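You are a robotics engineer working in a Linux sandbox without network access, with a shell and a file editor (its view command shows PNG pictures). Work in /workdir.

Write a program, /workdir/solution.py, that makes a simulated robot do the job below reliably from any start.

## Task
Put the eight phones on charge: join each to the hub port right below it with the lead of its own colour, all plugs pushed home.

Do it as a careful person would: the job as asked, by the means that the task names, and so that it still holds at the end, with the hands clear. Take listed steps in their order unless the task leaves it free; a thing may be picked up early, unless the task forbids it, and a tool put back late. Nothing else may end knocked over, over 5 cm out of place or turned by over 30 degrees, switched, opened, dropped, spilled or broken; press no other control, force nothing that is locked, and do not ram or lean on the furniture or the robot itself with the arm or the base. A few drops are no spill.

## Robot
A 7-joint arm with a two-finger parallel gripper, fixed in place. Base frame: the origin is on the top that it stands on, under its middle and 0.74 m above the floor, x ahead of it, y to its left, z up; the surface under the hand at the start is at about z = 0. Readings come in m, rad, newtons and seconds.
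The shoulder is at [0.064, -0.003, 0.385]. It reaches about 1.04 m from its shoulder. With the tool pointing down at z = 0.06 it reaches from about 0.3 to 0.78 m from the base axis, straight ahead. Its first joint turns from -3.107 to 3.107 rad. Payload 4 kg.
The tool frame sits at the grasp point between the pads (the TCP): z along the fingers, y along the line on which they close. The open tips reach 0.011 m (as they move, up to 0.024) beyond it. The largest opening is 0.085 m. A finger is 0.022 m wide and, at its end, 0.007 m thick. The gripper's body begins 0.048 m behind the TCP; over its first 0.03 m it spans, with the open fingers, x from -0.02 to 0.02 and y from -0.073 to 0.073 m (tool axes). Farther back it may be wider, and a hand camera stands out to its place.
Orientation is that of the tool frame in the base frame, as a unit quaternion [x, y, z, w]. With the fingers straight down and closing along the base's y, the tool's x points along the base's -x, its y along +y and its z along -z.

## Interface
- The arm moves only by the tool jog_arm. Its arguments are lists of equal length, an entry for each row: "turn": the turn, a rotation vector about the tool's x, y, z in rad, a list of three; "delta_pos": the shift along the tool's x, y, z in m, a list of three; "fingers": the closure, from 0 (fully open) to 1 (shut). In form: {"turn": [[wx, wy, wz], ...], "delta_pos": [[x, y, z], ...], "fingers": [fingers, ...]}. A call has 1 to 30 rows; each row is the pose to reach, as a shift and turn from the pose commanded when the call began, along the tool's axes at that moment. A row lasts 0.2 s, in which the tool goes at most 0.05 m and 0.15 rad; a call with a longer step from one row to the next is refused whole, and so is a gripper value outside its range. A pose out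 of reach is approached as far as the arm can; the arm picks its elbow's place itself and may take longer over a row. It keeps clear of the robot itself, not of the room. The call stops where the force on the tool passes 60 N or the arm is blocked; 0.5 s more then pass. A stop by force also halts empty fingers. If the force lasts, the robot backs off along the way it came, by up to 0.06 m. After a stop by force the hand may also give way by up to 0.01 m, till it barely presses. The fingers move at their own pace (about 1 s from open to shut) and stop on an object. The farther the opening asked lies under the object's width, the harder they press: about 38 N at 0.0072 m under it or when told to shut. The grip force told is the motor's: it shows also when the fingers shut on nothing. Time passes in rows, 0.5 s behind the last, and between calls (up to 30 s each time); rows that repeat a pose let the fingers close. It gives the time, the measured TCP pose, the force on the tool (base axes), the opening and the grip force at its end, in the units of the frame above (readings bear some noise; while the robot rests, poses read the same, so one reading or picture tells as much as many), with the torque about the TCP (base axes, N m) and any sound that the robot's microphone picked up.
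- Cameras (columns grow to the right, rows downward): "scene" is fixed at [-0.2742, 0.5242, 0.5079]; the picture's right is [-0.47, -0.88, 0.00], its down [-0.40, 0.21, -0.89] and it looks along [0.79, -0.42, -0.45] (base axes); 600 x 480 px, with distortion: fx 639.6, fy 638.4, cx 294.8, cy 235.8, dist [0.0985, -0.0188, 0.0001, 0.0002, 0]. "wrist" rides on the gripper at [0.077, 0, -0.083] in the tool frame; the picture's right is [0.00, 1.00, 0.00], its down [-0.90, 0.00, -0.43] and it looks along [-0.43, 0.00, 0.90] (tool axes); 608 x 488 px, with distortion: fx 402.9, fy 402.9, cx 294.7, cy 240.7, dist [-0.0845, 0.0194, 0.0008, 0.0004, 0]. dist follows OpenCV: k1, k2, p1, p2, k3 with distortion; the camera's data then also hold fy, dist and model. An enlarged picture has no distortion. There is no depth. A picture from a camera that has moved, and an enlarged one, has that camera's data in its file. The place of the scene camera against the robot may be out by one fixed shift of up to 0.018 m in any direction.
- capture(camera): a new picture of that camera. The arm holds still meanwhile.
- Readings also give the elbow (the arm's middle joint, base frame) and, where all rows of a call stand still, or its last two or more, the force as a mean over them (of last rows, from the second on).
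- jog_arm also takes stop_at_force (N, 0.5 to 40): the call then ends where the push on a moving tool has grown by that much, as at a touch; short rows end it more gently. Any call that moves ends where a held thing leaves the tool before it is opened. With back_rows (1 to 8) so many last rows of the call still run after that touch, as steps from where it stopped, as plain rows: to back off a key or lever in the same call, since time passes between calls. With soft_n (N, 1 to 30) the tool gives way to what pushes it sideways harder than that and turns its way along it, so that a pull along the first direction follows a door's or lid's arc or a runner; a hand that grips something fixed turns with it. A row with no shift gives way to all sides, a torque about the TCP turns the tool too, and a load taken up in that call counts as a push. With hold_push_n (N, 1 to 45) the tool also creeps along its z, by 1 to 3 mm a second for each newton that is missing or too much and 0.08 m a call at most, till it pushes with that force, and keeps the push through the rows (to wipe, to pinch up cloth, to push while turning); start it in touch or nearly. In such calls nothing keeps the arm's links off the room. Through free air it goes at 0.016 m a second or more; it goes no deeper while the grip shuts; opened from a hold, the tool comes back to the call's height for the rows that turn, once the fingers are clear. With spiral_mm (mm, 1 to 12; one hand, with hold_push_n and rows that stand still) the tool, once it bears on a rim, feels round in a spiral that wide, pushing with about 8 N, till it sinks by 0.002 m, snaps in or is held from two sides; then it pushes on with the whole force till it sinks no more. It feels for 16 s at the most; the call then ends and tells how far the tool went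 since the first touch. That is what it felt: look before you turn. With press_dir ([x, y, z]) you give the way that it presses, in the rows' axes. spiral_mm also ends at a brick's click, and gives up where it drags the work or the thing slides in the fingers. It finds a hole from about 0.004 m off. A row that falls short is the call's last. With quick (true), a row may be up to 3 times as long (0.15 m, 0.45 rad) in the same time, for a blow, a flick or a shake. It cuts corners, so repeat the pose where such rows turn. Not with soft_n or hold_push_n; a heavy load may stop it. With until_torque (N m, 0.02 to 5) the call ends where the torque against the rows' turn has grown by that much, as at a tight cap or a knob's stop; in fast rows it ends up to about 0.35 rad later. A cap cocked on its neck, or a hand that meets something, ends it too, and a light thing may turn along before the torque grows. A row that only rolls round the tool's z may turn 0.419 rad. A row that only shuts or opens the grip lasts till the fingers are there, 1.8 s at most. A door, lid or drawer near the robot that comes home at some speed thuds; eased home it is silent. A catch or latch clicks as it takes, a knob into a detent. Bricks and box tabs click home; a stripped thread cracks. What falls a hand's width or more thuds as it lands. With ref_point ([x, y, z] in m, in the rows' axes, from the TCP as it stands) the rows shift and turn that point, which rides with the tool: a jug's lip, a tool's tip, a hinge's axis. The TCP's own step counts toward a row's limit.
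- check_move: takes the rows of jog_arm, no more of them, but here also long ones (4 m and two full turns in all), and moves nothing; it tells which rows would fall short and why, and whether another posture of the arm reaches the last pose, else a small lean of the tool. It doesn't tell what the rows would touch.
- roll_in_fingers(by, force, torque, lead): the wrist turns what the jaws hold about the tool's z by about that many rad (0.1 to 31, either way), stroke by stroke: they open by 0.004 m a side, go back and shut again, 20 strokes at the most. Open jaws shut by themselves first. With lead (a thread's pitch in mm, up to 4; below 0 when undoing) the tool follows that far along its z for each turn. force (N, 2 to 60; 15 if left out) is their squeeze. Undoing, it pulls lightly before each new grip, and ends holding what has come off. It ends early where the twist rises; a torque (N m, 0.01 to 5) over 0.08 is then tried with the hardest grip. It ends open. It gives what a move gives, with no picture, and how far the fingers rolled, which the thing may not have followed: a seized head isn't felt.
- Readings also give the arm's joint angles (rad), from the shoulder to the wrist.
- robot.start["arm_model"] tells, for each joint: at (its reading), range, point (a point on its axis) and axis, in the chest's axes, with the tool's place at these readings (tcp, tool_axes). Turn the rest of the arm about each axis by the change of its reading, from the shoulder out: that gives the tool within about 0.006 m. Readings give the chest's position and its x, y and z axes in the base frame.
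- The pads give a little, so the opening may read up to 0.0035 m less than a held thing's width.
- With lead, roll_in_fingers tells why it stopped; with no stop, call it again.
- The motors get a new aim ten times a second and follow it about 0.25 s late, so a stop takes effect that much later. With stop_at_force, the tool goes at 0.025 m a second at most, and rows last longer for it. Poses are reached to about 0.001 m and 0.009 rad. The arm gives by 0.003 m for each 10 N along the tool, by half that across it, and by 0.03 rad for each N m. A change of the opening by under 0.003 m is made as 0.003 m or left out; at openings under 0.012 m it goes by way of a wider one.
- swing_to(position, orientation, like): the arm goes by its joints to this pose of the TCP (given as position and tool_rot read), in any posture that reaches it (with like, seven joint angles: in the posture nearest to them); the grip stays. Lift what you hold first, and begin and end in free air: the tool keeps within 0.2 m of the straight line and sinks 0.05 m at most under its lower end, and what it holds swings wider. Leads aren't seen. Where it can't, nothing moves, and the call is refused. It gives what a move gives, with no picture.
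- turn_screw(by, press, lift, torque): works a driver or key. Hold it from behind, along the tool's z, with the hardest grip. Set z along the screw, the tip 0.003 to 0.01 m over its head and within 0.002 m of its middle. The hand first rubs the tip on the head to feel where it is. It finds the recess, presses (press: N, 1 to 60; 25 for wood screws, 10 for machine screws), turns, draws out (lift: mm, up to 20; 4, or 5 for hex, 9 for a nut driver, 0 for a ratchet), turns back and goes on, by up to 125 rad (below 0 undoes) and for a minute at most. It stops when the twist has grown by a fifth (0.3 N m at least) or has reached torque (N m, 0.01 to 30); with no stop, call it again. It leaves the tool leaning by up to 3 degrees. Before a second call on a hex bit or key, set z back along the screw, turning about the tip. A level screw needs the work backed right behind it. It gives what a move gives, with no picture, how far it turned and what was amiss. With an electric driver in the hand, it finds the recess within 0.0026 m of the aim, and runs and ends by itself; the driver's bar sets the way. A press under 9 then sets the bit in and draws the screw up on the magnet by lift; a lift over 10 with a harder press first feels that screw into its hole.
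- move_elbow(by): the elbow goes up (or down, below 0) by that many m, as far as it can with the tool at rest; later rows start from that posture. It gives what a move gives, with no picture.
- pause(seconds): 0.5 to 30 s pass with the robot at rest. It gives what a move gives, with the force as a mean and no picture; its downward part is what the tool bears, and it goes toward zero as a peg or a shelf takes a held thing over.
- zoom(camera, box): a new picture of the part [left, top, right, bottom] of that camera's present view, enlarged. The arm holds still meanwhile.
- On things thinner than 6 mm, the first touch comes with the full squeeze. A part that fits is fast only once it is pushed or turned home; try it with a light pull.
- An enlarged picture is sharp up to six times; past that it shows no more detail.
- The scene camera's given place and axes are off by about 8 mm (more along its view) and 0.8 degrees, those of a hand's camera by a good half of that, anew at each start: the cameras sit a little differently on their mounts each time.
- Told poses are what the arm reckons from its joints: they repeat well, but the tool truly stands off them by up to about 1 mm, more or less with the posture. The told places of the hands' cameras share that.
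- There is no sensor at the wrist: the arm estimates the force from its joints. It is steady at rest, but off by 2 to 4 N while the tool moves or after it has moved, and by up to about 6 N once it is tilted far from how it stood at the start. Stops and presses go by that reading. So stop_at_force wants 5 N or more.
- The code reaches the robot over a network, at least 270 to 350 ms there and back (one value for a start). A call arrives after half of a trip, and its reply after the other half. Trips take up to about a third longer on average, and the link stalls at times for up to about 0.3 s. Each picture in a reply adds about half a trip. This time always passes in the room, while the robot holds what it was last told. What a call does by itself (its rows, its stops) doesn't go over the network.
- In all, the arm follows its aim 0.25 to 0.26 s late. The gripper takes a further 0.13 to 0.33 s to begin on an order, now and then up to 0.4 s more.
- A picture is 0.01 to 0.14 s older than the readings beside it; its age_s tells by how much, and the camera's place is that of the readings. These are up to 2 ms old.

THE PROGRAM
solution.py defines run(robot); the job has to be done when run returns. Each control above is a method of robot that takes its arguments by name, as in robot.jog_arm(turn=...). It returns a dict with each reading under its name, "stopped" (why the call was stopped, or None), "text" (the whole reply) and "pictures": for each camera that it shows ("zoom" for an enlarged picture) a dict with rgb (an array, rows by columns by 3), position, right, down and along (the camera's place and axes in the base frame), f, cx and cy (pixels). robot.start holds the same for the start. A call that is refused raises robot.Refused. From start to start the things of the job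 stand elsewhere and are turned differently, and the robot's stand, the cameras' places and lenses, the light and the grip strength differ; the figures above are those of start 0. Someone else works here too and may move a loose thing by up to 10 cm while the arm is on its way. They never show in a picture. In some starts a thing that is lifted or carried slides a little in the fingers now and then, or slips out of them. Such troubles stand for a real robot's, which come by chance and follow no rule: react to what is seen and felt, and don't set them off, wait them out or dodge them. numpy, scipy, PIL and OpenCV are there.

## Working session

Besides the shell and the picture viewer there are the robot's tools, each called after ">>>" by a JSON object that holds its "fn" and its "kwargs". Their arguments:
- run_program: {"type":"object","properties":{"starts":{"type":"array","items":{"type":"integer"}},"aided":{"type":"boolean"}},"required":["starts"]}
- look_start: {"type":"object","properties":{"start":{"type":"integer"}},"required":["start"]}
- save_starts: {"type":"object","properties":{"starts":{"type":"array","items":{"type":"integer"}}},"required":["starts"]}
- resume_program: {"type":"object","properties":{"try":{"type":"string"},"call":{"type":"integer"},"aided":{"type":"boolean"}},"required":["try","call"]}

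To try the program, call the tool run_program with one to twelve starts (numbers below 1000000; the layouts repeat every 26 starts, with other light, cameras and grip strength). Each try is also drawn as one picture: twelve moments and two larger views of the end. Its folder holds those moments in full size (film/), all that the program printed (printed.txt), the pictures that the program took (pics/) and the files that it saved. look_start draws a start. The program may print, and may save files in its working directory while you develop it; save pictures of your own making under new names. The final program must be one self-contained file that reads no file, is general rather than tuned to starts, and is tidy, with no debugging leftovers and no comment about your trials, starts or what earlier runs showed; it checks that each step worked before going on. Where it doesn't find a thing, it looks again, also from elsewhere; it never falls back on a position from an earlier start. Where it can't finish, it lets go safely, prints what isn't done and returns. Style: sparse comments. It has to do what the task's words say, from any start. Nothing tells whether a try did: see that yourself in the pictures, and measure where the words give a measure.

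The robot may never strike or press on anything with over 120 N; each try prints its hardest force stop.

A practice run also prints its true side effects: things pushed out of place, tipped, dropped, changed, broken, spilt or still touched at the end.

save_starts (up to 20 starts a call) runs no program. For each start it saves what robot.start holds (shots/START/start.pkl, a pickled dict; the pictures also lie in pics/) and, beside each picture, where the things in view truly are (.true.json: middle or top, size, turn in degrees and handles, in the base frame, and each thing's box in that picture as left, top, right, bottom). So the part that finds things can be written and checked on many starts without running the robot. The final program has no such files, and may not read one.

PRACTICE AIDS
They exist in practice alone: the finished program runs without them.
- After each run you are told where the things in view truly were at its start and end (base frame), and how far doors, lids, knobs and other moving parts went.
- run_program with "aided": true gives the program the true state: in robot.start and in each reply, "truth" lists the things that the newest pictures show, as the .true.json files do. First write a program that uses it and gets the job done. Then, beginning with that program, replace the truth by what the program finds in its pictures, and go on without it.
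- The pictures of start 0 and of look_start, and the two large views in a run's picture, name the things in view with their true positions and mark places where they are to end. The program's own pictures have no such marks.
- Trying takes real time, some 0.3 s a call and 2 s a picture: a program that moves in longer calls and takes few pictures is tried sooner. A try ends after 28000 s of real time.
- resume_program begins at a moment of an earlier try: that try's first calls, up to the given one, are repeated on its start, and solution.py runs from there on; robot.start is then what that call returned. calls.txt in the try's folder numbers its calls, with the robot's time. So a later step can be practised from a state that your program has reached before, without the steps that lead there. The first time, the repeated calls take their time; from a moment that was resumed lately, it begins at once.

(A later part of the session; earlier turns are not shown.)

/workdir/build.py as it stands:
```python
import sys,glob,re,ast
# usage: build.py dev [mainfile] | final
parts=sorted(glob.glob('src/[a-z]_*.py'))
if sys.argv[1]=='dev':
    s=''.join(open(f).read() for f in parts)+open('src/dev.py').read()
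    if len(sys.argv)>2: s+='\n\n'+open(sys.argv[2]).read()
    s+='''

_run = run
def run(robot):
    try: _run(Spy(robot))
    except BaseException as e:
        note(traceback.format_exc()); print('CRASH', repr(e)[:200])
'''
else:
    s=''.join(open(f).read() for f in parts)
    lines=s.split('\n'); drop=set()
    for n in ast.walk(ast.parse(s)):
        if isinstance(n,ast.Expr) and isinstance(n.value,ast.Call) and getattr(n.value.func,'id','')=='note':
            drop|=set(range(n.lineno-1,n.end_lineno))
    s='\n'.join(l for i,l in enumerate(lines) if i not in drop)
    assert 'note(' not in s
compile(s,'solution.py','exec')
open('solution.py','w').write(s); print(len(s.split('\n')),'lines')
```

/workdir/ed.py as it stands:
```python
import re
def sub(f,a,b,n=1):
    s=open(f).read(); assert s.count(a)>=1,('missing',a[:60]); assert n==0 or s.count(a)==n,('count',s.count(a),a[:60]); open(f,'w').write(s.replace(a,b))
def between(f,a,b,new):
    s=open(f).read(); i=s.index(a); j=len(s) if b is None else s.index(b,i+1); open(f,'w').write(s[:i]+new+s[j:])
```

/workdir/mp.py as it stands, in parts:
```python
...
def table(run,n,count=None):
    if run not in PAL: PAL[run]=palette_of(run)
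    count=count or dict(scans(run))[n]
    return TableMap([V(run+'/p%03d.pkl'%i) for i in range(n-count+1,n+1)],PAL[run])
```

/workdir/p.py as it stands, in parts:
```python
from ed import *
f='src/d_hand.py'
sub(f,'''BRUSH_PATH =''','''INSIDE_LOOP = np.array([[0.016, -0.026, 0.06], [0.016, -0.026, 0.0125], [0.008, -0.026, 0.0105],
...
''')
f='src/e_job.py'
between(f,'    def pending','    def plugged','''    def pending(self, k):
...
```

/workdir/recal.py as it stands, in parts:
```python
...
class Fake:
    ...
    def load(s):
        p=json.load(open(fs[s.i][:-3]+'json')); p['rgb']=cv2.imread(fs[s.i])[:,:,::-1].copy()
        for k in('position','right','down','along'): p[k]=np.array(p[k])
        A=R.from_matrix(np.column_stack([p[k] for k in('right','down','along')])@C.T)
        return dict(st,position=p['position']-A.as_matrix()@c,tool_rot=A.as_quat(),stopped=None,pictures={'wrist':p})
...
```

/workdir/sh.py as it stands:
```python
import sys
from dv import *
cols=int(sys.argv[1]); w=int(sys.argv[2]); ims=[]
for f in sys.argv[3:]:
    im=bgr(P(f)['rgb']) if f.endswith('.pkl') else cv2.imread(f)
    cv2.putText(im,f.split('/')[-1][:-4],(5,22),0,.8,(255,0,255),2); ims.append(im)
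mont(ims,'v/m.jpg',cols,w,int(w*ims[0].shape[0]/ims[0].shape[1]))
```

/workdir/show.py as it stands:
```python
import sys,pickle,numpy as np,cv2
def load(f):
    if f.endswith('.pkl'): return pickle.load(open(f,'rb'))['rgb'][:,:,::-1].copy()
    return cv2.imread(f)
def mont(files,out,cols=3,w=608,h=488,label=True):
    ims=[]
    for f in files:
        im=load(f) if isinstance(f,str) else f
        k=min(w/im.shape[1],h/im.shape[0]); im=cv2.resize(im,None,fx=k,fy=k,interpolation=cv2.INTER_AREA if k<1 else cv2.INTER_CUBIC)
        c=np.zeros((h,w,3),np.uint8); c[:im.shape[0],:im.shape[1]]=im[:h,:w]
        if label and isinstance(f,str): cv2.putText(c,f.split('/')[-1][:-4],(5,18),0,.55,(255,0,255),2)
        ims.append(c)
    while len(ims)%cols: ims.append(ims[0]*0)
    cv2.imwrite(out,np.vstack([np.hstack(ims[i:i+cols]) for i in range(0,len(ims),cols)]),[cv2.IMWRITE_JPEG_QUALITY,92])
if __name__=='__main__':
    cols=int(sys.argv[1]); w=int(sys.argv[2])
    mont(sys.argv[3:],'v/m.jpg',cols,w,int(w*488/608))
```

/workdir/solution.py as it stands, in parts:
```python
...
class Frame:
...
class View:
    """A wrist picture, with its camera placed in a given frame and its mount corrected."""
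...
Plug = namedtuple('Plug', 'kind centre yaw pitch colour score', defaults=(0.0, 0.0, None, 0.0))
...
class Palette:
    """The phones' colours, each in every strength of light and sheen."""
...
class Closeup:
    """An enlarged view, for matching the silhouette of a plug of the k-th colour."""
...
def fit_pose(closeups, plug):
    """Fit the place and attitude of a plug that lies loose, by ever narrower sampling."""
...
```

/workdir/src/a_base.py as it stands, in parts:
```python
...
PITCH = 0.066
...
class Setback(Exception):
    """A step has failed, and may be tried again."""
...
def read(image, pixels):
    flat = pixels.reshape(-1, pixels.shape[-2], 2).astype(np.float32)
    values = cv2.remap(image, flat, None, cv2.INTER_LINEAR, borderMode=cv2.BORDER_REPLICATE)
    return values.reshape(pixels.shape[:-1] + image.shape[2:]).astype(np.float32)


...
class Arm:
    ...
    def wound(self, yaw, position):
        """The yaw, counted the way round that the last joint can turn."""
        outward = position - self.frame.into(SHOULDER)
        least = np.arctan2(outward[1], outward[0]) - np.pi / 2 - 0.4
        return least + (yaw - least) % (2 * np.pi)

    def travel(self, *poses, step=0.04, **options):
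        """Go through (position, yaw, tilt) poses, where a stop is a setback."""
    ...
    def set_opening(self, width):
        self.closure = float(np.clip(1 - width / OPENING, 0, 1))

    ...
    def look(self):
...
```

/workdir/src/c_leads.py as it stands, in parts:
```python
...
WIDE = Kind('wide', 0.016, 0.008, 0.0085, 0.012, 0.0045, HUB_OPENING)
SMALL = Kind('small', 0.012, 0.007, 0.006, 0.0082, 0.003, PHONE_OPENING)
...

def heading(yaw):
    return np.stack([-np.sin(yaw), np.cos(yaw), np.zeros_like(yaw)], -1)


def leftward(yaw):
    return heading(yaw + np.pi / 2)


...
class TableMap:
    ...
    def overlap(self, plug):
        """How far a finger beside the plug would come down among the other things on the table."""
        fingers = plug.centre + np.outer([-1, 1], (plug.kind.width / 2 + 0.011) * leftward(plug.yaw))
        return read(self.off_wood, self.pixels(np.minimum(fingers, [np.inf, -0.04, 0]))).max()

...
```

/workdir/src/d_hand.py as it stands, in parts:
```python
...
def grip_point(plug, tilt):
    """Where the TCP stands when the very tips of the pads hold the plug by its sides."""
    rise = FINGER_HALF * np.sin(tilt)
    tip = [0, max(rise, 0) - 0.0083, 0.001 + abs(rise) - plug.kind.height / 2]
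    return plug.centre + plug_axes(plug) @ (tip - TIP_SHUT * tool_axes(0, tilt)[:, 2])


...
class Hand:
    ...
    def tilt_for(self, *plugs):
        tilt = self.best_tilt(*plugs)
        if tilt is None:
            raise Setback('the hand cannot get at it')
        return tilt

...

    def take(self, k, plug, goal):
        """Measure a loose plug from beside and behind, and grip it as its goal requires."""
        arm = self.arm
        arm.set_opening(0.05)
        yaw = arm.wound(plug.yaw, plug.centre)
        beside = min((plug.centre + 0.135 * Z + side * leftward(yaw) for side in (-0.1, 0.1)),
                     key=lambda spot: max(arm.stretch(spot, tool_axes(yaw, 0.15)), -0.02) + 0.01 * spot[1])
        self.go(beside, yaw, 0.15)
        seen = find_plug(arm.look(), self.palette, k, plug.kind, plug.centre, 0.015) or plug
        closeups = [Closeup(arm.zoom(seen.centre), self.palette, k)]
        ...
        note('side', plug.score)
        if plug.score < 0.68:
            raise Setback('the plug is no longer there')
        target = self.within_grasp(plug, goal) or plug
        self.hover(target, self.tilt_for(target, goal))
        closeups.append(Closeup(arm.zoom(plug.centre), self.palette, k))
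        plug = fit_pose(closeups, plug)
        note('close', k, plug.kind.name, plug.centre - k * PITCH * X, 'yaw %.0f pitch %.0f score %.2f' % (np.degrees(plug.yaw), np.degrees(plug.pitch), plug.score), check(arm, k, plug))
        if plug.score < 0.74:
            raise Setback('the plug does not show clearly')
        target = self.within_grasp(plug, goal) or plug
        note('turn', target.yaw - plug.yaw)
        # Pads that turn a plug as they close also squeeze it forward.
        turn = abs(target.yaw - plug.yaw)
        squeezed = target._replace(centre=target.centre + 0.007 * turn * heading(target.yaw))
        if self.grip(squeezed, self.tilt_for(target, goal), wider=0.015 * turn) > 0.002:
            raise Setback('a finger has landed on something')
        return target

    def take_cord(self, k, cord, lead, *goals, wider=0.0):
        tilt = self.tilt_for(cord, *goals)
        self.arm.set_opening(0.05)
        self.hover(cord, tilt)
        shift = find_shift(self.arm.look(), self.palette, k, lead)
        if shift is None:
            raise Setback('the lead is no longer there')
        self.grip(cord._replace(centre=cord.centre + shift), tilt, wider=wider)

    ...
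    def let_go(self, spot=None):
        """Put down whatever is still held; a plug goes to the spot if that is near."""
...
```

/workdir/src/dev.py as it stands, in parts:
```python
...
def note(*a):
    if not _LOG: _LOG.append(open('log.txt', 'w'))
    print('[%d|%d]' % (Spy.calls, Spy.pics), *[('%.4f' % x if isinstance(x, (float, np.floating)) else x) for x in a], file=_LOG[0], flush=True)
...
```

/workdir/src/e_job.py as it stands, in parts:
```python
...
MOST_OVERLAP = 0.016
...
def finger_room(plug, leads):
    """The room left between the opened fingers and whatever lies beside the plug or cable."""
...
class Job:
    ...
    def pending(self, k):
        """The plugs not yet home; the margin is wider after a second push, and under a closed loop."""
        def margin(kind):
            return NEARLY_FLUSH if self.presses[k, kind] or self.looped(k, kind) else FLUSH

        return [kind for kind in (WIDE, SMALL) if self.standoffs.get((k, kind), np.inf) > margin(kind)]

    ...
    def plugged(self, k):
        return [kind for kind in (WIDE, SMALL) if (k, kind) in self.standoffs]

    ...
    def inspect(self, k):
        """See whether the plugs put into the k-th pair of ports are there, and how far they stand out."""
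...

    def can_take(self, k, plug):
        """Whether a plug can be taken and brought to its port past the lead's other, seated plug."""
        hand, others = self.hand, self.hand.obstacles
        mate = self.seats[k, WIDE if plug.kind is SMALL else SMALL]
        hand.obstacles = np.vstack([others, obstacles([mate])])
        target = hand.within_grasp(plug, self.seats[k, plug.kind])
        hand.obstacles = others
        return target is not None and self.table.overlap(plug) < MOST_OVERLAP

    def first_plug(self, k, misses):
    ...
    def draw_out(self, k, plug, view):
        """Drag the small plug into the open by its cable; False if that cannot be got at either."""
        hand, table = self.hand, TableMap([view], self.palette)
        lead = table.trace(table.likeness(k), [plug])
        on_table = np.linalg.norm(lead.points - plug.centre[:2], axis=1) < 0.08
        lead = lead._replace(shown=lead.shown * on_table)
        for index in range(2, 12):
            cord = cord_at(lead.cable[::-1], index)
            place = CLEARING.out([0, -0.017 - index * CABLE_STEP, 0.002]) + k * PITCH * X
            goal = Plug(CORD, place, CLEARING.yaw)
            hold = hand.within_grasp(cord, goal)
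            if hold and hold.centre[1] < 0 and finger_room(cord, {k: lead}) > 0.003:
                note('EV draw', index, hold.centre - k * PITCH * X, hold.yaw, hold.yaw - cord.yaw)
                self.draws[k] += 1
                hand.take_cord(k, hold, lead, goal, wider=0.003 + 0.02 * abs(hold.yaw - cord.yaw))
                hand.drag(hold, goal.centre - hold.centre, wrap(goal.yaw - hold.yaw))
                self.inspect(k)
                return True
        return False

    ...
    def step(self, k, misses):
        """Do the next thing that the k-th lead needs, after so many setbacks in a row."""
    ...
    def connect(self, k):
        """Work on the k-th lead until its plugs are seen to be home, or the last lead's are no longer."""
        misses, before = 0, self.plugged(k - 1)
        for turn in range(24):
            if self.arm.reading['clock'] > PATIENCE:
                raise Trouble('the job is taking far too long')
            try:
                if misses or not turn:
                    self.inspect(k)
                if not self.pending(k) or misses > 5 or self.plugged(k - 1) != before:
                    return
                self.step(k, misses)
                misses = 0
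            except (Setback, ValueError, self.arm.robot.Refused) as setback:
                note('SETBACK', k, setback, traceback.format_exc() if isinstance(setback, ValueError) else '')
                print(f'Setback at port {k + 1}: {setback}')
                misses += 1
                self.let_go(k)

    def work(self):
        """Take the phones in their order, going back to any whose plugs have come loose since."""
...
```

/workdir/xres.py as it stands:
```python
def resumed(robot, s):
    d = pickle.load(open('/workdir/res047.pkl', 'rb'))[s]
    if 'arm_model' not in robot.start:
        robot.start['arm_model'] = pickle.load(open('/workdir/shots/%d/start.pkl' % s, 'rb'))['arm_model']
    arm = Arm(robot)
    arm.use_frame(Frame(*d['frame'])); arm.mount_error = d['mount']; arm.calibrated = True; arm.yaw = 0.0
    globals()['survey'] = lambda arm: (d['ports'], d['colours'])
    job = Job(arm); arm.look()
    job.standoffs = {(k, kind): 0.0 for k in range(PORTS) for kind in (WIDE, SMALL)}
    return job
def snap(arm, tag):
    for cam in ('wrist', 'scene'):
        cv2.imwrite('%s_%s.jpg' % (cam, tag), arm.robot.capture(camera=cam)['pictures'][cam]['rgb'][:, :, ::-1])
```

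View /workdir/v/m.jpg

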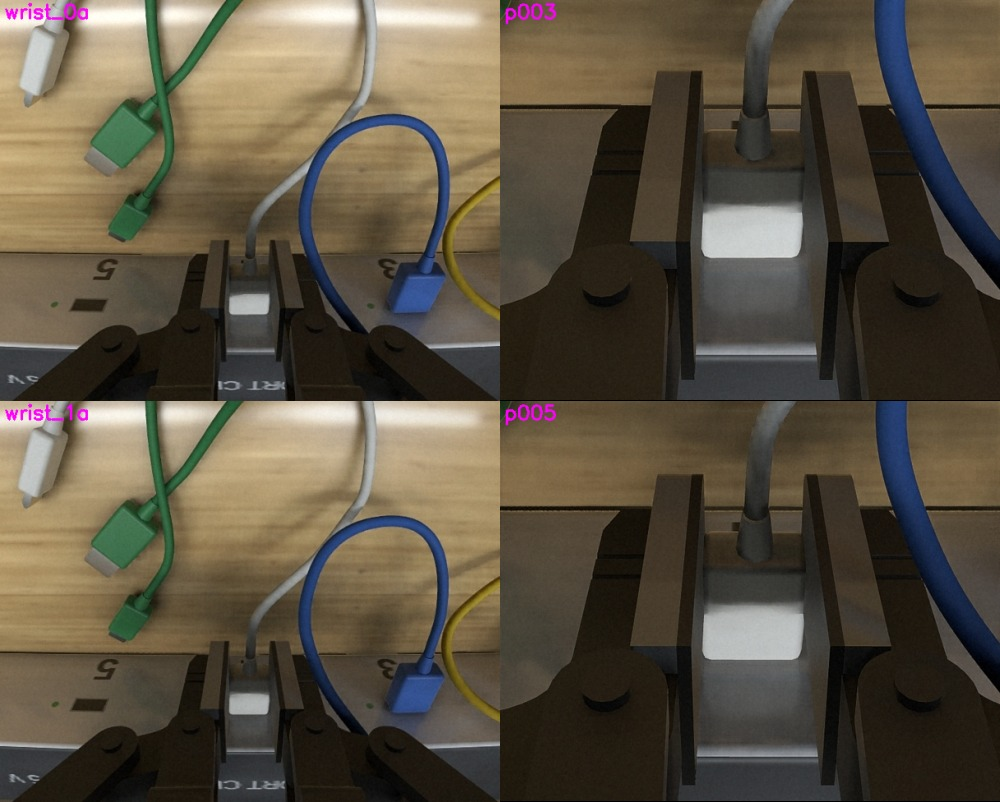

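```bash
cd /workdir && python3 - <<'EOF'
import glob,re,numpy as np
rows=[]
for f in sorted(glob.glob('runs/0[34]*_start*/log.txt')):
    n=int(f[5:8])
    if n<30 or n>46: continue
    L=open(f).read().split('\n')
    for i,l in enumerate(L):
        m=re.search(r'close (\d) small \[([^\]]*)\] yaw (-?\d+)',l)
        if m:
            p=np.array(m[2].split(),float); nxt=' | '.join(x.split('] ',1)[1][:50] for x in L[i+1:i+14] if 'SETBACK' in x or 'pop' in x)
            rows.append((f[5:-8],int(m[1]),p,int(m[3]),nxt))
P=np.array([r[2] for r in rows]); print(len(rows), np.percentile(P[:,0],[0,1,2,5,50,95,99,100]), np.percentile(P[:,1],[0,1,5,50,95,99,100]))
for r in rows:
    if r[2][0]<0.012 and r[2][1]<0: print(r)
print(sum('landed' in r[4] for r in rows))
for r in rows:
    if 'landed' in r[4]: print(r)
EOF
grep -h "EV cannot\|EV draw\|EV unplug" runs/04[456]*/log.txt runs/03[4-7]*/log.txt | cut -c1-140
```

```text
1293 [-0.0512    0.007992  0.02422   0.04176   0.0713    0.0873    0.10014
  0.108   ] [-0.1849   -0.12666  -0.10308  -0.0729   -0.0218    0.014816  0.046   ]
('036_start266', 5, array([-0.0512, -0.1005,  0.0036]), 127, '')
('040_start304', 1, array([-0.0184, -0.0665,  0.0077]), -19, 'SETBACK 1 the plug is not square in the fingers  | SETBACK 1 the plug is not square in the fingers ')
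('040_start304', 1, array([-0.0242, -0.0609,  0.006 ]), 1, 'SETBACK 1 the plug is not square in the fingers ')
('040_start304', 1, array([-0.0391, -0.0541,  0.0071]), 15, 'SETBACK 1 the plug has shifted in the fingers ')
('040_start304', 0, array([-0.0252, -0.1116,  0.0055]), -71, 'SETBACK 0 the plug is not square in the fingers ')
('040_start304', 0, array([-0.0247, -0.1116,  0.0058]), -71, '')
('042_start311', 7, array([-0.0035, -0.1069,  0.0036]), 7, 'SETBACK 7 a finger has landed on something  | SETBACK 7 a finger has landed on something ')
('044_start320', 4, array([-0.0402, -0.1023,  0.0035]), -114, 'SETBACK 4 a finger has landed on something  | SETBACK 4 a finger has landed on something ')
22
('035_start271', 7, array([ 0.0635, -0.0558,  0.0036]), -14, 'SETBACK 7 a finger has landed on something ')
('039_start266', 7, array([ 0.0629, -0.0823,  0.0036]), -19, 'SETBACK 7 a finger has landed on something ')
('041_start303', 7, array([ 0.0629, -0.064 ,  0.0037]), -17, 'SETBACK 7 a finger has landed on something ')
('041_start304', 7, array([ 0.0636, -0.0642,  0.0035]), -19, 'SETBACK 7 a finger has landed on something ')
('042_start266', 7, array([ 0.0611, -0.0809,  0.0035]), -31, 'SETBACK 7 a finger has landed on something  | SETBACK 7 the plug is not square in the fingers ')
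('042_start266', 7, array([ 0.0642, -0.0731,  0.0036]), -25, 'SETBACK 7 a finger has landed on something  | SETBACK 7 the plug is not square in the fingers ')
('042_start266', 7, array([ 0.0639, -0.1028,  0.0035]), -49, 'SETBACK 7 a finger has landed on something ')
('042_start311', 7, array([ 0.0585, -0.0888,  0.0038]), -40, 'SETBACK 7 a finger has landed on something  | SETBACK 7 a finger has landed on something ')
('042_start311', 7, array([ 0.0575, -0.0864,  0.0035]), -49, "SETBACK 7 a finger has landed on something  |   ! jog_arm None ['heard: pop']")
('042_start311', 7, array([ 0.0604, -0.0814,  0.0035]), -36, 'SETBACK 7 a finger has landed on something  | SETBACK 7 a finger has landed on something ')
('042_start311', 7, array([ 0.0576, -0.0891,  0.0038]), -52, "SETBACK 7 a finger has landed on something  |   ! jog_arm None ['heard: pop']")
('042_start311', 7, array([ 0.061 , -0.0805,  0.0038]), -34, 'SETBACK 7 the plug does not show clearly  | SETBACK 7 a finger has landed on something ')
('042_start311', 7, array([ 0.0614, -0.0804,  0.0035]), -33, "SETBACK 7 a finger has landed on something  |   ! jog_arm None ['heard: pop, pop'] |   ! jog_arm None ['heard: pop']")
('042_start311', 7, array([-0.0035, -0.1069,  0.0036]), 7, 'SETBACK 7 a finger has landed on something  | SETBACK 7 a finger has landed on something ')
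('042_start311', 7, array([ 0.0459, -0.0912,  0.0035]), -29, "SETBACK 7 a finger has landed on something  |   ! jog_arm None ['heard: pop']")
('043_start311', 7, array([ 0.0628, -0.0724,  0.0035]), -16, 'SETBACK 7 a finger has landed on something ')
('044_start320', 4, array([-0.0402, -0.1023,  0.0035]), -114, 'SETBACK 4 a finger has landed on something  | SETBACK 4 a finger has landed on something ')
('044_start320', 4, array([ 0.0271, -0.0969,  0.004 ]), -33, 'SETBACK 4 a finger has landed on something ')
('044_start320', 4, array([ 0.043 , -0.0967,  0.0037]), -29, 'SETBACK 4 a finger has landed on something  | SETBACK 4 a finger has landed on something ')
('044_start320', 4, array([ 0.0364, -0.0944,  0.0035]), -45, "SETBACK 4 a finger has landed on something  |   ! jog_arm None ['heard: pop']")
('044_start330', 1, array([0.0097, 0.011 , 0.0583]), 28, "SETBACK 1 a finger has landed on something  |   ! jog_arm None ['heard: pop']")
('046_start355', 7, array([ 0.0623, -0.0733,  0.0036]), -22, 'SETBACK 7 a finger has landed on something ')
[1937|712] EV unplug 0
[1993|726] EV unplug 0
[2100|757] EV unplug 0
[2155|771] EV unplug 0
[2307|818] EV unplug 0
[2363|832] EV unplug 0
[2468|861] EV unplug 0
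[2556|887] EV unplug 0
[2686|928] EV unplug 0
[2741|942] EV unplug 0
[2870|983] EV unplug 0
[2925|997] EV unplug 0
[3332|1105] EV cannot None
[3332|1105] EV unplug 2
[3354|1112] EV cannot None
[3354|1112] EV unplug 1
[3376|1118] EV cannot None
[3376|1118] EV unplug 0
[3420|1124] EV cannot None
[3420|1124] EV unplug 0
[3784|1223] EV unplug 0
[3935|1255] EV unplug 0
[4047|1280] EV unplug 0
[243|70] EV unplug 0
[278|78] EV cannot None
[278|78] EV unplug 0
[531|158] EV cannot (array([-0.0253, -0.0307,  0.0035]), 1.09)
[531|158] EV draw 8 [ 0.0162 -0.0557  0.002 ] 0.8256 0.0000
[219|64] EV cannot (array([-0.0045, -0.0198,  0.0035]), 0.74)
[219|64] EV draw 4 [ 0.0167 -0.0448  0.002 ] 0.6665 0.0000
[467|145] EV cannot (array([-0.0186, -0.0273,  0.0035]), 0.99)
[467|145] EV draw 7 [ 0.0178 -0.0533  0.002 ] 0.8813 0.0000
[659|193] EV unplug 0
[666|184] EV cannot (array([ 0.0132, -0.0168,  0.0035]), 0.45)
[666|184] EV unplug
[735|205] EV unplug
[836|237] EV cannot (array([ 0.0237, -0.0241,  0.0035]), 0.28)
[836|237] EV unplug
[474|132] EV cannot (array([-0.0341, -0.0406,  0.0035]), 1.28)
[474|132] EV unplug
[500|141] EV cannot (array([ 0.    , -0.0175,  0.0035]), 0.65)
[500|141] EV unplug
[320|92] EV cannot (array([-0.005 , -0.0221,  0.0035]), 0.76)
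[320|92] EV unplug
[648|178] EV cannot (array([-0.0323, -0.0602,  0.0035]), 1.61)
[648|178] EV unplug
[727|198] EV cannot (array([ 0.0131, -0.052 ,  0.0035]), 0.93)
[727|198] EV unplug
[923|254] EV cannot (array([ 0.0283, -0.0505,  0.0035]), 0.54)
[923|254] EV unplug
[977|268] EV cannot (array([ 0.051 , -0.064 ,  0.0035]), -0.0)
[977|268] EV unplug
[1053|288] EV cannot (array([ 0.0545, -0.063 ,  0.0035]), -0.0)
[1053|288] EV unplug
[1106|302] EV cannot (array([ 0.053 , -0.062 ,  0.0035]), 0.03)
[1106|302] EV unplug
[1181|322] EV cannot (array([ 0.0547, -0.064 ,  0.0035]), 0.06)
[1181|322] EV unplug
[1255|350] EV cannot (array([ 0.0532, -0.0655,  0.0035]), 0.05)
[1255|350] EV unplug
[1329|370] EV cannot (array([ 0.0548, -0.0631,  0.0035]), 0.1)
[1329|370] EV unplug
[1382|384] EV cannot (array([ 0.0547, -0.0663,  0.0035]), 0.04)
[1382|384] EV unplug
[1457|404] EV cannot (array([ 0.0472, -0.055 ,  0.0035]), 0.15)
[1457|404] EV unplug
[1546|420] EV cannot (array([ 0.0485, -0.0559,  0.0035]), 0.1)
[1546|420] EV unplug
[1621|440] EV cannot (array([ 0.0512, -0.0591,  0.0035]), 0.09)
[1621|440] EV unplug
[1676|454] EV cannot (array([ 0.0523, -0.0595,  0.0035]), 0.05)
[1676|454] EV unplug
[1751|474] EV cannot (array([ 0.0543, -0.0588,  0.0035]), 0.08)
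[1751|474] EV unplug
[1805|488] EV cannot (array([ 0.0535, -0.0605,  0.0035]), 0.06)
[1805|488] EV unplug
[1900|522] EV cannot (array([ 0.0527, -0.057 ,  0.0035]), 0.15)
[1900|522] EV unplug
[1954|536] EV cannot (array([ 0.0529, -0.0597,  0.0035]), 0.09)
[1954|536] EV unplug
[2029|556] EV cannot (array([ 0.0537, -0.061 ,  0.0035]), 0.05)
[2029|556] EV unplug
[2104|576] EV cannot (array([ 0.054 , -0.058 ,  0.0035]), 0.1)
[2104|576] EV unplug
[2256|614] EV cannot (array([ 0.0543, -0.0575,  0.0035]), 0.11)
[2256|614] EV unplug
[2310|628] EV cannot (array([ 0.0541, -0.0597,  0.0035]), 0.08)
[2310|628] EV unplug
[2385|648] EV cannot (array([ 0.0553, -0.06  ,  0.0035]), 0.07)
[2385|648] EV unplug
[2438|662] EV cannot (array([ 0.0542, -0.06  ,  0.0035]), 0.07)
[2438|662] EV unplug
[631|172] EV cannot (array([ 0.0244, -0.0251,  0.0035]), 0.48)
[631|172] EV unplug
[438|124] EV cannot None
[438|124] EV unplug
[815|229] EV cannot (array([ 0.0575, -0.0337,  0.0035]), -0.16)
[815|229] EV unplug
[868|243] EV cannot (array([ 0.0626, -0.0607,  0.0035]), -0.35)
[868|243] EV unplug
[969|275] EV cannot (array([-0.023 , -0.0467,  0.0035]), 1.23)
[969|275] EV unplug
[286|86] EV unplug
[423|123] EV cannot (array([ 0.0133, -0.0192,  0.0035]), 0.37)
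[423|123] EV unplug
[518|148] EV unplug
[262|80] EV unplug
[453|131] EV unplug
[294|93] EV unplug
[477|143] EV unplug
[350|110] EV unplug
[553|166] EV unplug
[470|132] EV cannot (array([ 0.0044, -0.0191,  0.0035]), 0.62)
[470|132] EV unplug
[515|138] EV cannot (array([-0.0209, -0.0299,  0.0035]), 0.99)
[515|138] EV unplug
[1389|420] EV cannot None
[1389|420] EV unplug
[1471|433] EV cannot (array([ 0.0751, -0.0131,  0.0035]), -0.49)
[1471|433] EV unplug
[2176|666] EV cannot (array([ 0.0651, -0.0155,  0.0035]), -0.52)
[2176|666] EV unplug
[2227|678] EV cannot (array([ 0.0612, -0.0134,  0.0035]), -0.32)
[2227|678] EV unplug
[2251|681] EV cannot (array([ 0.0628, -0.0171,  0.0035]), -0.27)
[2251|681] EV unplug
[2275|684] EV cannot (array([ 0.0709, -0.017 ,  0.0035]), -0.26)
[2275|684] EV unplug
[2363|703] EV cannot (array([ 0.067 , -0.017 ,  0.0035]), -0.35)
[2363|703] EV unplug
[2387|706] EV cannot (array([ 0.0719, -0.0171,  0.0035]), -0.34)
[2387|706] EV unplug
[2411|709] EV cannot (array([ 0.0681, -0.0151,  0.0035]), -0.29)
[2411|709] EV unplug
[2498|733] EV cannot (array([ 0.0678, -0.0178,  0.0035]), -0.25)
[2498|733] EV unplug
[2522|736] EV cannot (array([ 0.0576, -0.014 ,  0.0035]), -0.14)
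[2522|736] EV unplug
[2546|739] EV cannot (array([ 0.073 , -0.0173,  0.0035]), -0.25)
[2546|739] EV unplug
[2631|757] EV cannot (array([ 0.0709, -0.0181,  0.0035]), -0.25)
[2631|757] EV unplug
[2657|761] EV cannot (array([ 0.0692, -0.0141,  0.0035]), -0.25)
[2657|761] EV unplug
[2683|765] EV cannot (array([ 0.0701, -0.0139,  0.0035]), -0.25)
[2683|765] EV unplug
[2751|779] EV cannot (array([ 0.0945, -0.0437,  0.0035]), 1.4)
[2751|779] EV unplug
```

```bash
cd /workdir && python3 - <<'EOF'
from ed import *
f='src/e_job.py'
sub(f,'''    def can_take(self, k, plug):
''','''    def under_loop(self, k, plug):
        """Whether a plug or cable lies where a finger would catch in the loop of the lead before."""
        x, y, _ = plug.centre
        return SMALL in self.plugged(k - 1) and x < k * PITCH and -0.125 < y < 0

    def can_take(self, k, plug):
''')
sub(f,'''        return target is not None and self.table.overlap(plug) < MOST_OVERLAP
''','''        return target is not None and self.table.overlap(plug) < MOST_OVERLAP and not self.under_loop(k, plug)
''')
sub(f,'''            if hold and hold.centre[1] < 0 and finger_room(cord, {k: lead}) > 0.003:
''','''            if (hold and hold.centre[1] < 0 and not self.under_loop(k, cord)
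                    and finger_room(cord, {k: lead}) > 0.003):
''')
sub(f,'''                if misses or not turn:
                    self.inspect(k)
''','''                if misses or not turn:
                    self.inspect(k + 1)
                    self.inspect(k)
''')
EOF
cat > x18.py <<'EOF'
exec(open('/workdir/xres.py').read())
def run(robot):
    globals()['PATIENCE'] = 3200
    job = resumed(robot, 376); hand, arm = job.hand, job.arm
    job.standoffs = {key: 0.0 for key in job.standoffs if key[0] < 3 or key in KEYS}
    job.table = type('T', (), {'overlap': lambda s, p: 0.0})()
    job.work()
    print([k for k in range(8) if job.pending(k)])
EOF
sed 's/KEYS/[(3, WIDE), (4, WIDE), (4, SMALL)]/' x18.py > x19.py; python3 build.py dev x19.py
```

```text
1746 lines
```

>>> {"fn": "resume_program", "kwargs": {"try": "055_start376", "call": 584, "aided": false}}

```text
start 376: the program ran to its end; ended at 3210 s after 1325 calls; force stops 0; side effects: none; picture: runs/058_start376/film.png
truly, at the start (base frame, m): red charging lead middle [0.36, 0.151, 0.002]; wide red plug middle [0.341, 0.22, 0.004], turned 2.0 degrees; small red plug middle [0.375, 0.22, 0.004], turned 2.0 degrees; yellow charging lead middle [0.551, 0.177, 0.002]; wide yellow plug middle [0.546, 0.25, 0.004], turned -10.0 degrees; small yellow plug middle [0.579, 0.243, 0.004], turned -10.0 degrees; blue charging lead middle [0.263, 0.136, 0.002]; wide blue plug middle [0.268, 0.208, 0.004], turned -18.0 degrees; small blue plug middle [0.3, 0.196, 0.004], turned -18.0 degrees; white charging lead middle [0.404, 0.234, 0.002]; wide white plug middle [0.361, 0.293, 0.004], turned 23.0 degrees; small white plug middle [0.393, 0.305, 0.004], turned 23.0 degrees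; green charging lead middle [0.696, 0.237, 0.002]; wide green plug middle [0.682, 0.308, 0.004], turned -2.0 degrees; small green plug middle [0.716, 0.305, 0.004], turned -2.0 degrees; purple charging lead middle [0.758, 0.216, 0.002]
truly, at the end (base frame, m): red charging lead middle [0.32, 0.32, 0.047]; wide red plug middle [0.297, 0.342, 0.032], turned 0.0 degrees; small red plug middle [0.297, 0.395, 0.079], turned 0.0 degrees; yellow charging lead middle [0.387, 0.324, 0.045]; wide yellow plug middle [0.363, 0.342, 0.032], turned 0.0 degrees; small yellow plug middle [0.363, 0.395, 0.079], turned 0.0 degrees; blue charging lead middle [0.455, 0.33, 0.055]; wide blue plug middle [0.428, 0.341, 0.032], turned -2.0 degrees; small blue plug middle [0.429, 0.395, 0.079], turned 0.0 degrees; white charging lead middle [0.507, 0.249, 0.012]; wide white plug middle [0.495, 0.342, 0.033], turned 0.0 degrees; small white plug middle [0.545, 0.266, 0.006], turned -101.0 degrees; green charging lead middle [0.697, -0.029, 0.01]; wide green plug middle [0.655, -0.024, 0.004], turned 40.0 degrees; small green plug middle [0.664, 0.058, 0.005], turned 2.0 degrees; purple charging lead middle [0.758, 0.216, 0.002]
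Setback at port 4: the plug does not show clearly
Setback at port 4: the plug does not show clearly
Setback at port 4: the plug does not show clearly
Setback at port 4: the plug does not show clearly
Setback at port 4: the plug does not show clearly
Setback at port 4: the plug does not show clearly
Setback at port 4: the plug does not show clearly
Setback at port 4: the plug does not show clearly
Setback at port 4: the plug does not show clearly
Setback at port 4: the plug is no longer there
Setback at port 4: the plug does not show clearly
Setback at port 4: the plug does not show clearly
Setback at port 4: the plug does not show clearly
Setback at port 4: the plug does not show clearly
Setback at port 4: the plug does not show clearly
Setback at port 4: the plug does not show clearly
Setback at port 4: the plug does not show clearly
Setback at port 4: the plug does not show clearly
Setback at port 4: the plug does not show clearly
Setback at port 4: the plug does not show clearly
Setback at port 4: the plug does not show clearly
Setback at port 4: the plug does not show clearly
Setback at port 4: the plug does not show clearly
Setback at port 4: the plug does not show clearly
Setback at port 4: the plug does not show clearly
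Setback at port 4: the plug does not show clearly
Setback at port 4: the plug does not show clearly
Setback at port 4: the plug does not show clearly
Setback at port 4: the plug does not show clearly
Setback at port 4: the plug does not show clearly
Setback at port 4: the plug does not show clearly
Setback at port 4: the plug does not show clearly
CRASH Trouble('the job is taking far too long')
```

```bash
cd /workdir && R=$(ls -d runs/*_start376 | tail -1); echo $R; grep -E "===|SETBACK|EV|park|pop|thud|inspect|scan" $R/log.txt | cut -c1-130 | head -90
```

```text
runs/058_start376
[1|1] === port 3 1017.8000
[4|3] inspect 4 [-1000.0, -1000.0]
[6|4] inspect 3 [0.1, -1000.0]
[13|8] SETBACK 3 the plug does not show clearly 
[15|8] inspect 4 [-1000.0, -1000.0]
[17|9] inspect 3 [0.1, -1000.0]
[24|13] SETBACK 3 the plug does not show clearly 
[26|13] inspect 4 [-1000.0, -1000.0]
[28|14] inspect 3 [-0.1, -1000.0]
[28|14] EV unplug 0
[33|14]   ! jog_arm None ['heard: pop']
[50|16] inspect 3 [-0.1, -1000.0]
[53|18] inspect 2 [-0.6, -0.1]
[60|22] SETBACK 3 the plug does not show clearly 
[62|22] inspect 4 [-1000.0, -1000.0]
[64|23] inspect 3 [-0.0, -1000.0]
[71|27] SETBACK 3 the plug does not show clearly 
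[73|27] inspect 4 [-1000.0, -1000.0]
[75|28] inspect 3 [0.1, -1000.0]
[75|28] EV unplug 0
[80|28]   ! jog_arm None ['heard: pop']
[87|29] inspect 3 [-1000.0, -1000.0]
[90|31] inspect 2 [-0.6, 0.0]
[102|36] scan 3:2/0.7 4:2/0.6 5:2/0.8 6:2/0.8 7:2/0.8 map036
[102|36] park 3 lift [ 0.2338 -0.1699  0.002 ] [ 0.42 -0.41  0.  ] 0.0000
[126|42] scan 3:1/0.8 4:2/0.5 5:2/0.8 6:2/0.8 7:2/0.7 map042
[150|54] scan 3:2/0.7 4:2/0.5 5:2/0.8 6:2/0.8 7:2/0.7 map054
[150|54] park 3 spread [ 0.2544 -0.1459  0.002 ] -0.5981
[171|60] scan 3:2/0.7 4:2/0.1 5:2/0.8 6:2/0.8 7:2/0.7 map060
[195|72] scan 3:2/0.7 4:2/0.3 5:2/0.8 6:2/0.8 7:2/0.7 map072
[195|72] park 4 lift [ 0.2286 -0.1323  0.002 ] [ 0.42 -0.43  0.  ] 0.0000
[218|78] scan 3:1/0.5 4:2/0.8 5:2/0.8 6:2/0.8 7:2/0.7 map078
[242|90] scan 3:1/0.7 4:2/0.8 5:2/0.8 6:2/0.8 7:2/0.7 map090
[268|95] inspect 3 [-0.0, -1000.0]
[275|99] SETBACK 3 the plug does not show clearly 
[277|99] inspect 4 [-1000.0, -1000.0]
[279|100] inspect 3 [0.1, -1000.0]
[286|104] SETBACK 3 the plug does not show clearly 
[288|104] inspect 4 [-1000.0, -1000.0]
[290|105] inspect 3 [0.1, -1000.0]
[290|105] EV unplug 0
[295|105]   ! jog_arm None ['heard: pop']
[312|107] inspect 3 [0.1, -1000.0]
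[315|109] inspect 2 [-0.5, 0.1]
[322|113] SETBACK 3 the plug does not show clearly 
[324|113] inspect 4 [-1000.0, -1000.0]
[326|114] inspect 3 [0.1, -1000.0]
[333|118] SETBACK 3 the plug does not show clearly 
[335|118] inspect 4 [-1000.0, -1000.0]
[337|119] inspect 3 [-0.1, -1000.0]
[337|119] EV unplug 0
[342|119]   ! jog_arm None ['heard: pop']
[349|120] inspect 3 [-1000.0, -1000.0]
[352|122] inspect 2 [-0.5, -0.0]
[364|127] scan 3:1/0.8 4:2/0.7 5:2/0.8 6:2/0.8 7:2/0.7 map127
[388|139] scan 3:2/0.8 4:2/0.7 5:2/0.8 6:2/0.8 7:2/0.7 map139
[388|139] park 3 lift [ 0.2546 -0.1676  0.002 ] [ 0.06 -0.25  0.  ] 0.0000
[411|145] scan 3:2/0.8 4:2/0.8 5:2/0.8 6:2/0.8 7:2/0.8 map145
[436|150] inspect 3 [0.1, -1000.0]
[443|154] SETBACK 3 the plug does not show clearly 
[445|154] inspect 4 [-1000.0, -1000.0]
[447|155] inspect 3 [-0.1, -1000.0]
[452|158] SETBACK 3 the plug is no longer there 
[454|158] inspect 4 [-1000.0, -1000.0]
[456|159] inspect 3 [0.1, -1000.0]
[456|159] EV unplug 0
[461|159]   ! jog_arm None ['heard: pop']
[479|161] inspect 3 [-0.2, -1000.0]
[482|163] inspect 2 [-0.7, 0.0]
[489|167] SETBACK 3 the plug does not show clearly 
[491|167] inspect 4 [-1000.0, -1000.0]
[493|168] inspect 3 [-0.0, -1000.0]
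[500|172] SETBACK 3 the plug does not show clearly 
[502|172] inspect 4 [-1000.0, -1000.0]
[504|173] inspect 3 [-0.1, -1000.0]
[504|173] EV unplug 0
[509|173]   ! jog_arm None ['heard: pop']
[516|174] inspect 3 [-1000.0, -1000.0]
[519|176] inspect 2 [-0.7, 0.0]
[521|178] inspect 2 [-0.6, 0.1]
[521|178] === port 3 1861.1000
[521|178] inspect 4 [-1000.0, -1000.0]
[521|178] inspect 3 [-1000.0, -1000.0]
[533|183] scan 3:1/0.8 4:2/0.7 5:2/0.8 6:2/0.8 7:2/0.7 map183
[557|195] scan 3:2/0.8 4:2/0.7 5:2/0.8 6:2/0.8 7:2/0.7 map195
[557|195] park 3 lift [ 0.2557 -0.166   0.002 ] [ 0.06 -0.25  0.  ] 0.0000
[580|201] scan 3:2/0.8 4:2/0.7 5:2/0.8 6:2/0.8 7:2/0.7 map201
[605|206] inspect 3 [-0.1, -1000.0]
[612|210] SETBACK 3 the plug does not show clearly 
[614|210] inspect 4 [-1000.0, -1000.0]
```

```bash
cd /workdir && R=runs/058_start376; python3 sh.py 6 266 $R/p0{19,20,21,22}.pkl $R/p0{96,97,98,99}.pkl $R/p1{10,11,12,13}.pkl $R/p1{51,52,53,54}.pkl $R/p1{64,65,66,67}.pkl $R/p2{07,08,09,10}.pkl; grep -E "close|side" $R/log.txt | cut -c1-120 | head -40
```

```text
[11|7] side True
[11|7] side 0.7655
[13|8] close 3 small [ 0.0701 -0.0903  0.0063] yaw -33 pitch 16 score 0.55 
[22|12] side True
[22|12] side 0.7583
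[24|13] close 3 small [ 0.0695 -0.0895  0.0052] yaw -33 pitch 9 score 0.54 
[58|21] side True
[58|21] side 0.8125
[60|22] close 3 small [ 0.0177 -0.1109  0.0055] yaw 57 pitch 11 score 0.62 
[69|26] side True
[69|26] side 0.8196
[71|27] close 3 small [ 0.0178 -0.1107  0.0056] yaw 57 pitch 12 score 0.63 
[245|92] side True
[245|92] side 0.9693
[247|93] close 3 wide [ 0.0061 -0.0914  0.0076] yaw 16 pitch 16 score 0.95 
[273|98] side True
[273|98] side 0.7801
[275|99] close 3 small [ 0.0509 -0.0833  0.0041] yaw 19 pitch 5 score 0.63 
[284|103] side True
[284|103] side 0.7706
[286|104] close 3 small [ 0.0506 -0.0842  0.0039] yaw 21 pitch 2 score 0.55 
[320|112] side True
[320|112] side 0.7304
[322|113] close 3 small [ 0.0552 -0.0939  0.0046] yaw 6 pitch 6 score 0.55 
[331|117] side True
[331|117] side 0.7427
[333|118] close 3 small [ 0.0527 -0.0946  0.0062] yaw 8 pitch 15 score 0.54 
[414|147] side True
[414|147] side 0.9927
[416|148] close 3 wide [-0.1484 -0.131   0.0075] yaw -22 pitch 16 score 0.95 
[441|153] side True
[441|153] side 0.7319
[443|154] close 3 small [ 0.0508 -0.0882  0.0063] yaw 18 pitch 16 score 0.53 
[452|158] side True
[452|158] side 0.6797
[487|166] side True
[487|166] side 0.7540
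[489|167] close 3 small [ 0.0535 -0.0933  0.006 ] yaw 9 pitch 14 score 0.53 
[498|171] side True
[498|171] side 0.7416
```

View /workdir/v/m.jpg

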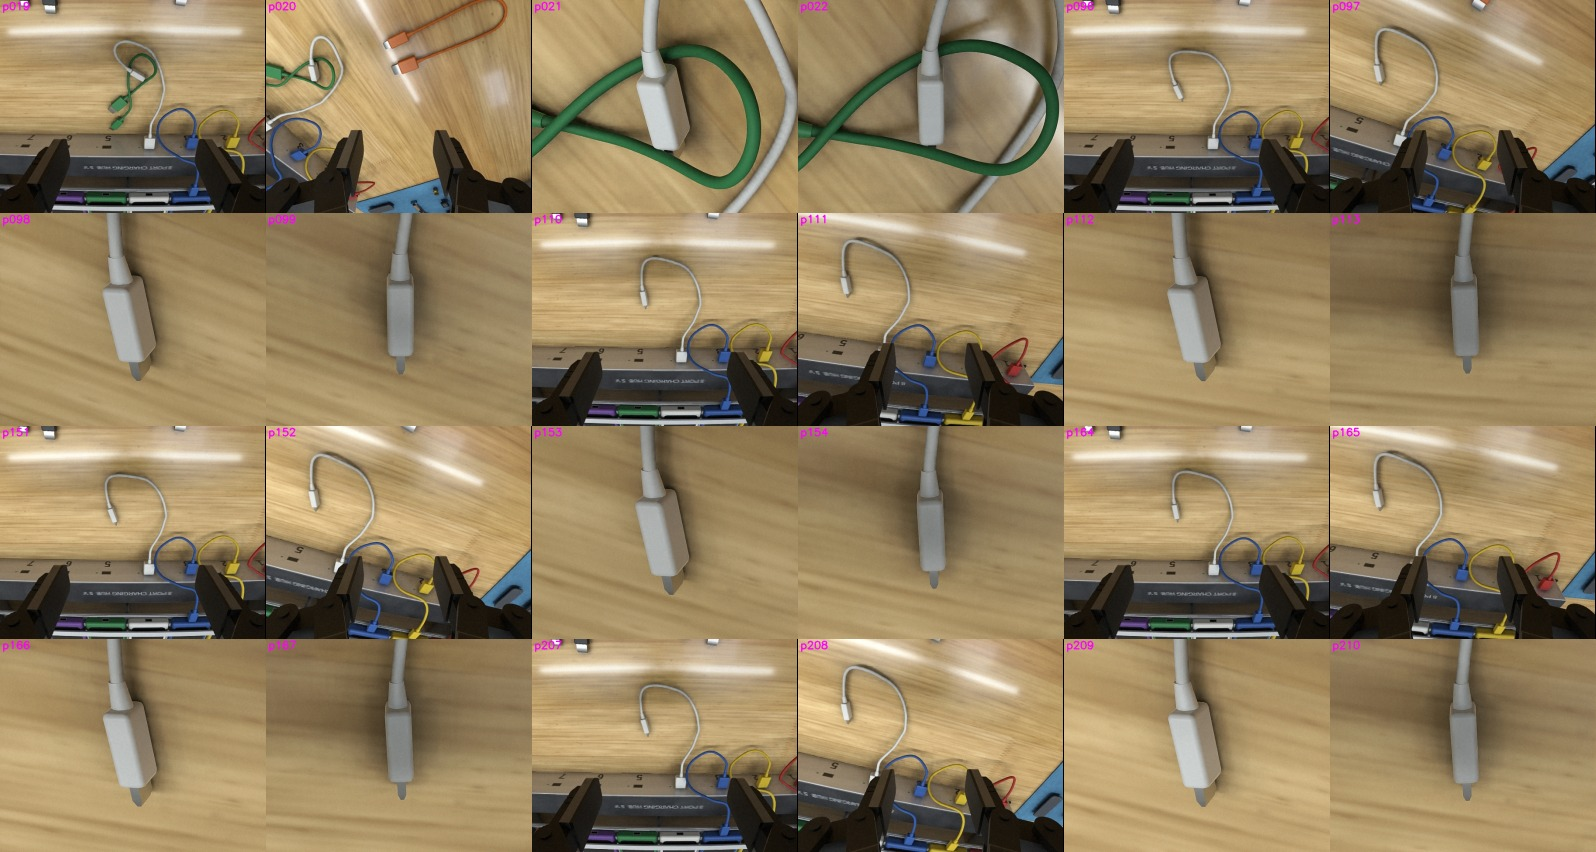

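```bash
cd /workdir && cat dv.py; cat > t30.py <<'EOF'
from dv import *
import solution as S, pickle
d=pickle.load(open('res047.pkl','rb'))[376]; pal=S.Palette(d['colours'])
def V(n,R='runs/058_start376'):
    p=P('%s/p%03d.pkl'%(R,n)); return S.View(p,S.Frame(*p['frame']),p['mount'])
E=S.SMALL._replace(width=.007,height=.012,nose_width=.003,nose_height=.0082)
for n,c,yaw in((7,[0.0701,-0.0903],-33),(21,[0.0177,-0.1109],57),(98,[0.0509,-0.0833],19),(112,[0.0552,-0.0939],6),(153,[0.0508,-0.0882],18),(166,[0.0535,-0.0933],9)):
    cl=[S.Closeup(V(n+i),pal,3) for i in(0,1)]
    g=S.Plug(E,np.array([c[0]+3*S.PITCH,c[1],0.006]),np.radians(yaw))
    a=S.fit_pose(cl,g); b=S.fit_pose(cl,a)
    print(n,a.centre,np.degrees([a.yaw,a.pitch]).round(),round(a.score,2),'|',b.centre,np.degrees([b.yaw,b.pitch]).round(),round(b.score,2))
EOF
python3 t30.py; sed -n '850,854p' runs/058_start376/calls.txt
```

```text
import pickle,glob,sys,numpy as np,cv2,time
from show import mont
np.set_printoptions(precision=4,suppress=True,linewidth=200)
for f in sorted(glob.glob('/workdir/src/[a-z]_*.py')): exec(compile(open(f).read(),f,'exec'))
def note(*a): print(*a)
def P(f):
    p=pickle.load(open(f,'rb'))
    if 'png' in p: p['rgb']=cv2.imdecode(p.pop('png'),1)[:,:,::-1].copy()
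    return p
def V(f):
    p=P(f); return View(p,Frame(*p['frame']),p['mount'])
def bgr(im): return np.clip(im,0,255).astype(np.uint8)[:,:,::-1].copy()
SC=[]
NAMES='red yellow blue white green purple orange black'.split()
def palette_of(run):
    al=sorted(glob.glob(run+'/p0*.pkl'))[:40]
    i=[j for j,f in enumerate(al) if np.abs(pickle.load(open(f,'rb'))['mount']).max()>0][0]; last=P(al[i])
    return Palette(phone_colours([View(P(f),Frame(*last['frame']),last['mount']) for f in al[i-10:i]],port_places(np.zeros(3))[8:]))
def draw(tm,leads,k=1.0):
    im=cv2.resize(bgr(tm.rgb),None,fx=k,fy=k)
    px=lambda p: np.round((tm.pixels(p)+.5)*k).astype(np.int32)
    for l in leads.values():
        for q,v in zip(px(l.cable),l.shown): cv2.circle(im,tuple(q),1,(255,255,0) if v>.4 else (255,0,255),-1)
        for p in l.plugs.values():
            R=turn_z(p.yaw); w=p.kind.width/2
            cv2.polylines(im,[px(p.centre+np.array([[-w,-.011,0],[w,-.011,0],[w,.011,0],[0,.02,0],[-w,.011,0]])@R.T)],True,(255,0,255) if p.kind is WIDE else (255,255,0),1)
    im=im[::-1].copy()
    for j,l in leads.items():
        for p in l.plugs.values():
            q=px(p.centre); cv2.putText(im,'%s%.0f'%('RYBWGPOK'[j],p.score*100),(q[0]-14,im.shape[0]-q[1]-int(22*k)),0,.4,(0,0,0),1)
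    return im
7 [ 0.2653 -0.0908  0.0061] [-32.   1.] 0.95 | [ 0.2653 -0.0908  0.0062] [-32.   1.] 0.95
21 [ 0.2182 -0.112   0.0077] [55. 10.] 1.02 | [ 0.2181 -0.1119  0.0075] [55.  9.] 0.98
98 [ 0.2494 -0.0863  0.0061] [21.  0.] 0.96 | [ 0.2494 -0.0862  0.006 ] [21.  0.] 0.96
112 [ 0.2531 -0.0964  0.0064] [7. 2.] 0.97 | [ 0.2531 -0.0964  0.0064] [7. 2.] 0.97
153 [ 0.2514 -0.0894  0.0062] [17.  1.] 0.95 | [ 0.2514 -0.0894  0.0062] [17.  1.] 0.95
166 [ 0.254  -0.0951  0.006 ] [ 8. -0.] 0.96 | [ 0.254  -0.0951  0.006 ] [8. 0.] 0.99
850 1458.5 s jog_arm
851 1460.3 s jog_arm
852 1460.8 s zoom
853 1463.1 s jog_arm
854 1463.5 s capture
```

```bash
cd /workdir && python3 - <<'EOF'
from ed import *
f='src/d_hand.py'
sub(f,'''    def take(self, k, plug, goal):
''','''    def take(self, k, plug, goal, sweeps=(1, -1)):
''')
sub(f,'''        if plug.score < 0.74:
            raise Setback('the plug does not show clearly')
''','''        if plug.score < 0.74:
            standing = fit_pose(closeups, plug._replace(kind=on_edge(plug.kind)))
            note('EV edge', standing.score)
            if standing.score < 0.8 or not sweeps:
                raise Setback('the plug does not show clearly')
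            way = sweeps[0] * leftward(standing.yaw)
            self.topple(standing, way)
            return self.take(k, plug._replace(centre=standing.centre + 0.008 * way), goal, sweeps[1:])
''')
sub(f,'''    def take_cord(self''','''    def topple(self, plug, way):
        """Tip over a plug that stands on its edge, with a sweep of the shut fingertips."""
        arm, tilt = self.arm, self.tilt_for(plug)
        point = grip_point(plug, tilt) + 0.01 * heading(plug.yaw) + plug.kind.width * Z
        path = np.array([[-0.016, 0.03], [-0.016, 0.0], [0.012, 0.0], [0.012, 0.03]]) @ [way, Z]
        arm.set_opening(0)
        arm.travel(*[(point + offset, arm.wound(plug.yaw, plug.centre), tilt) for offset in path], step=0.008)

    def take_cord(self''')
f='src/c_leads.py'
sub(f,'''def heading(yaw):''','''def on_edge(kind):
    return kind._replace(width=kind.height, height=kind.width,
                         nose_width=kind.nose_height, nose_height=kind.nose_width)


def heading(yaw):''')
EOF
cat > x20.py <<'EOF'
exec(open('/workdir/xres.py').read())
def run(robot):
    job = resumed(robot, 376); hand, arm = job.hand, job.arm
    job.standoffs = {key: 0.0 for key in job.standoffs if key[0] < 3 or key == (3, WIDE)}
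    job.table = type('T', (), {'overlap': lambda s, p: 0.0})()
    for i in range(2):
        try:
            job.step(3, 0); break
        except Setback as e:
            note('SETBACK', e); job.let_go(3)
    arm.look()
EOF
python3 build.py dev x20.py
```

```text
1768 lines
```

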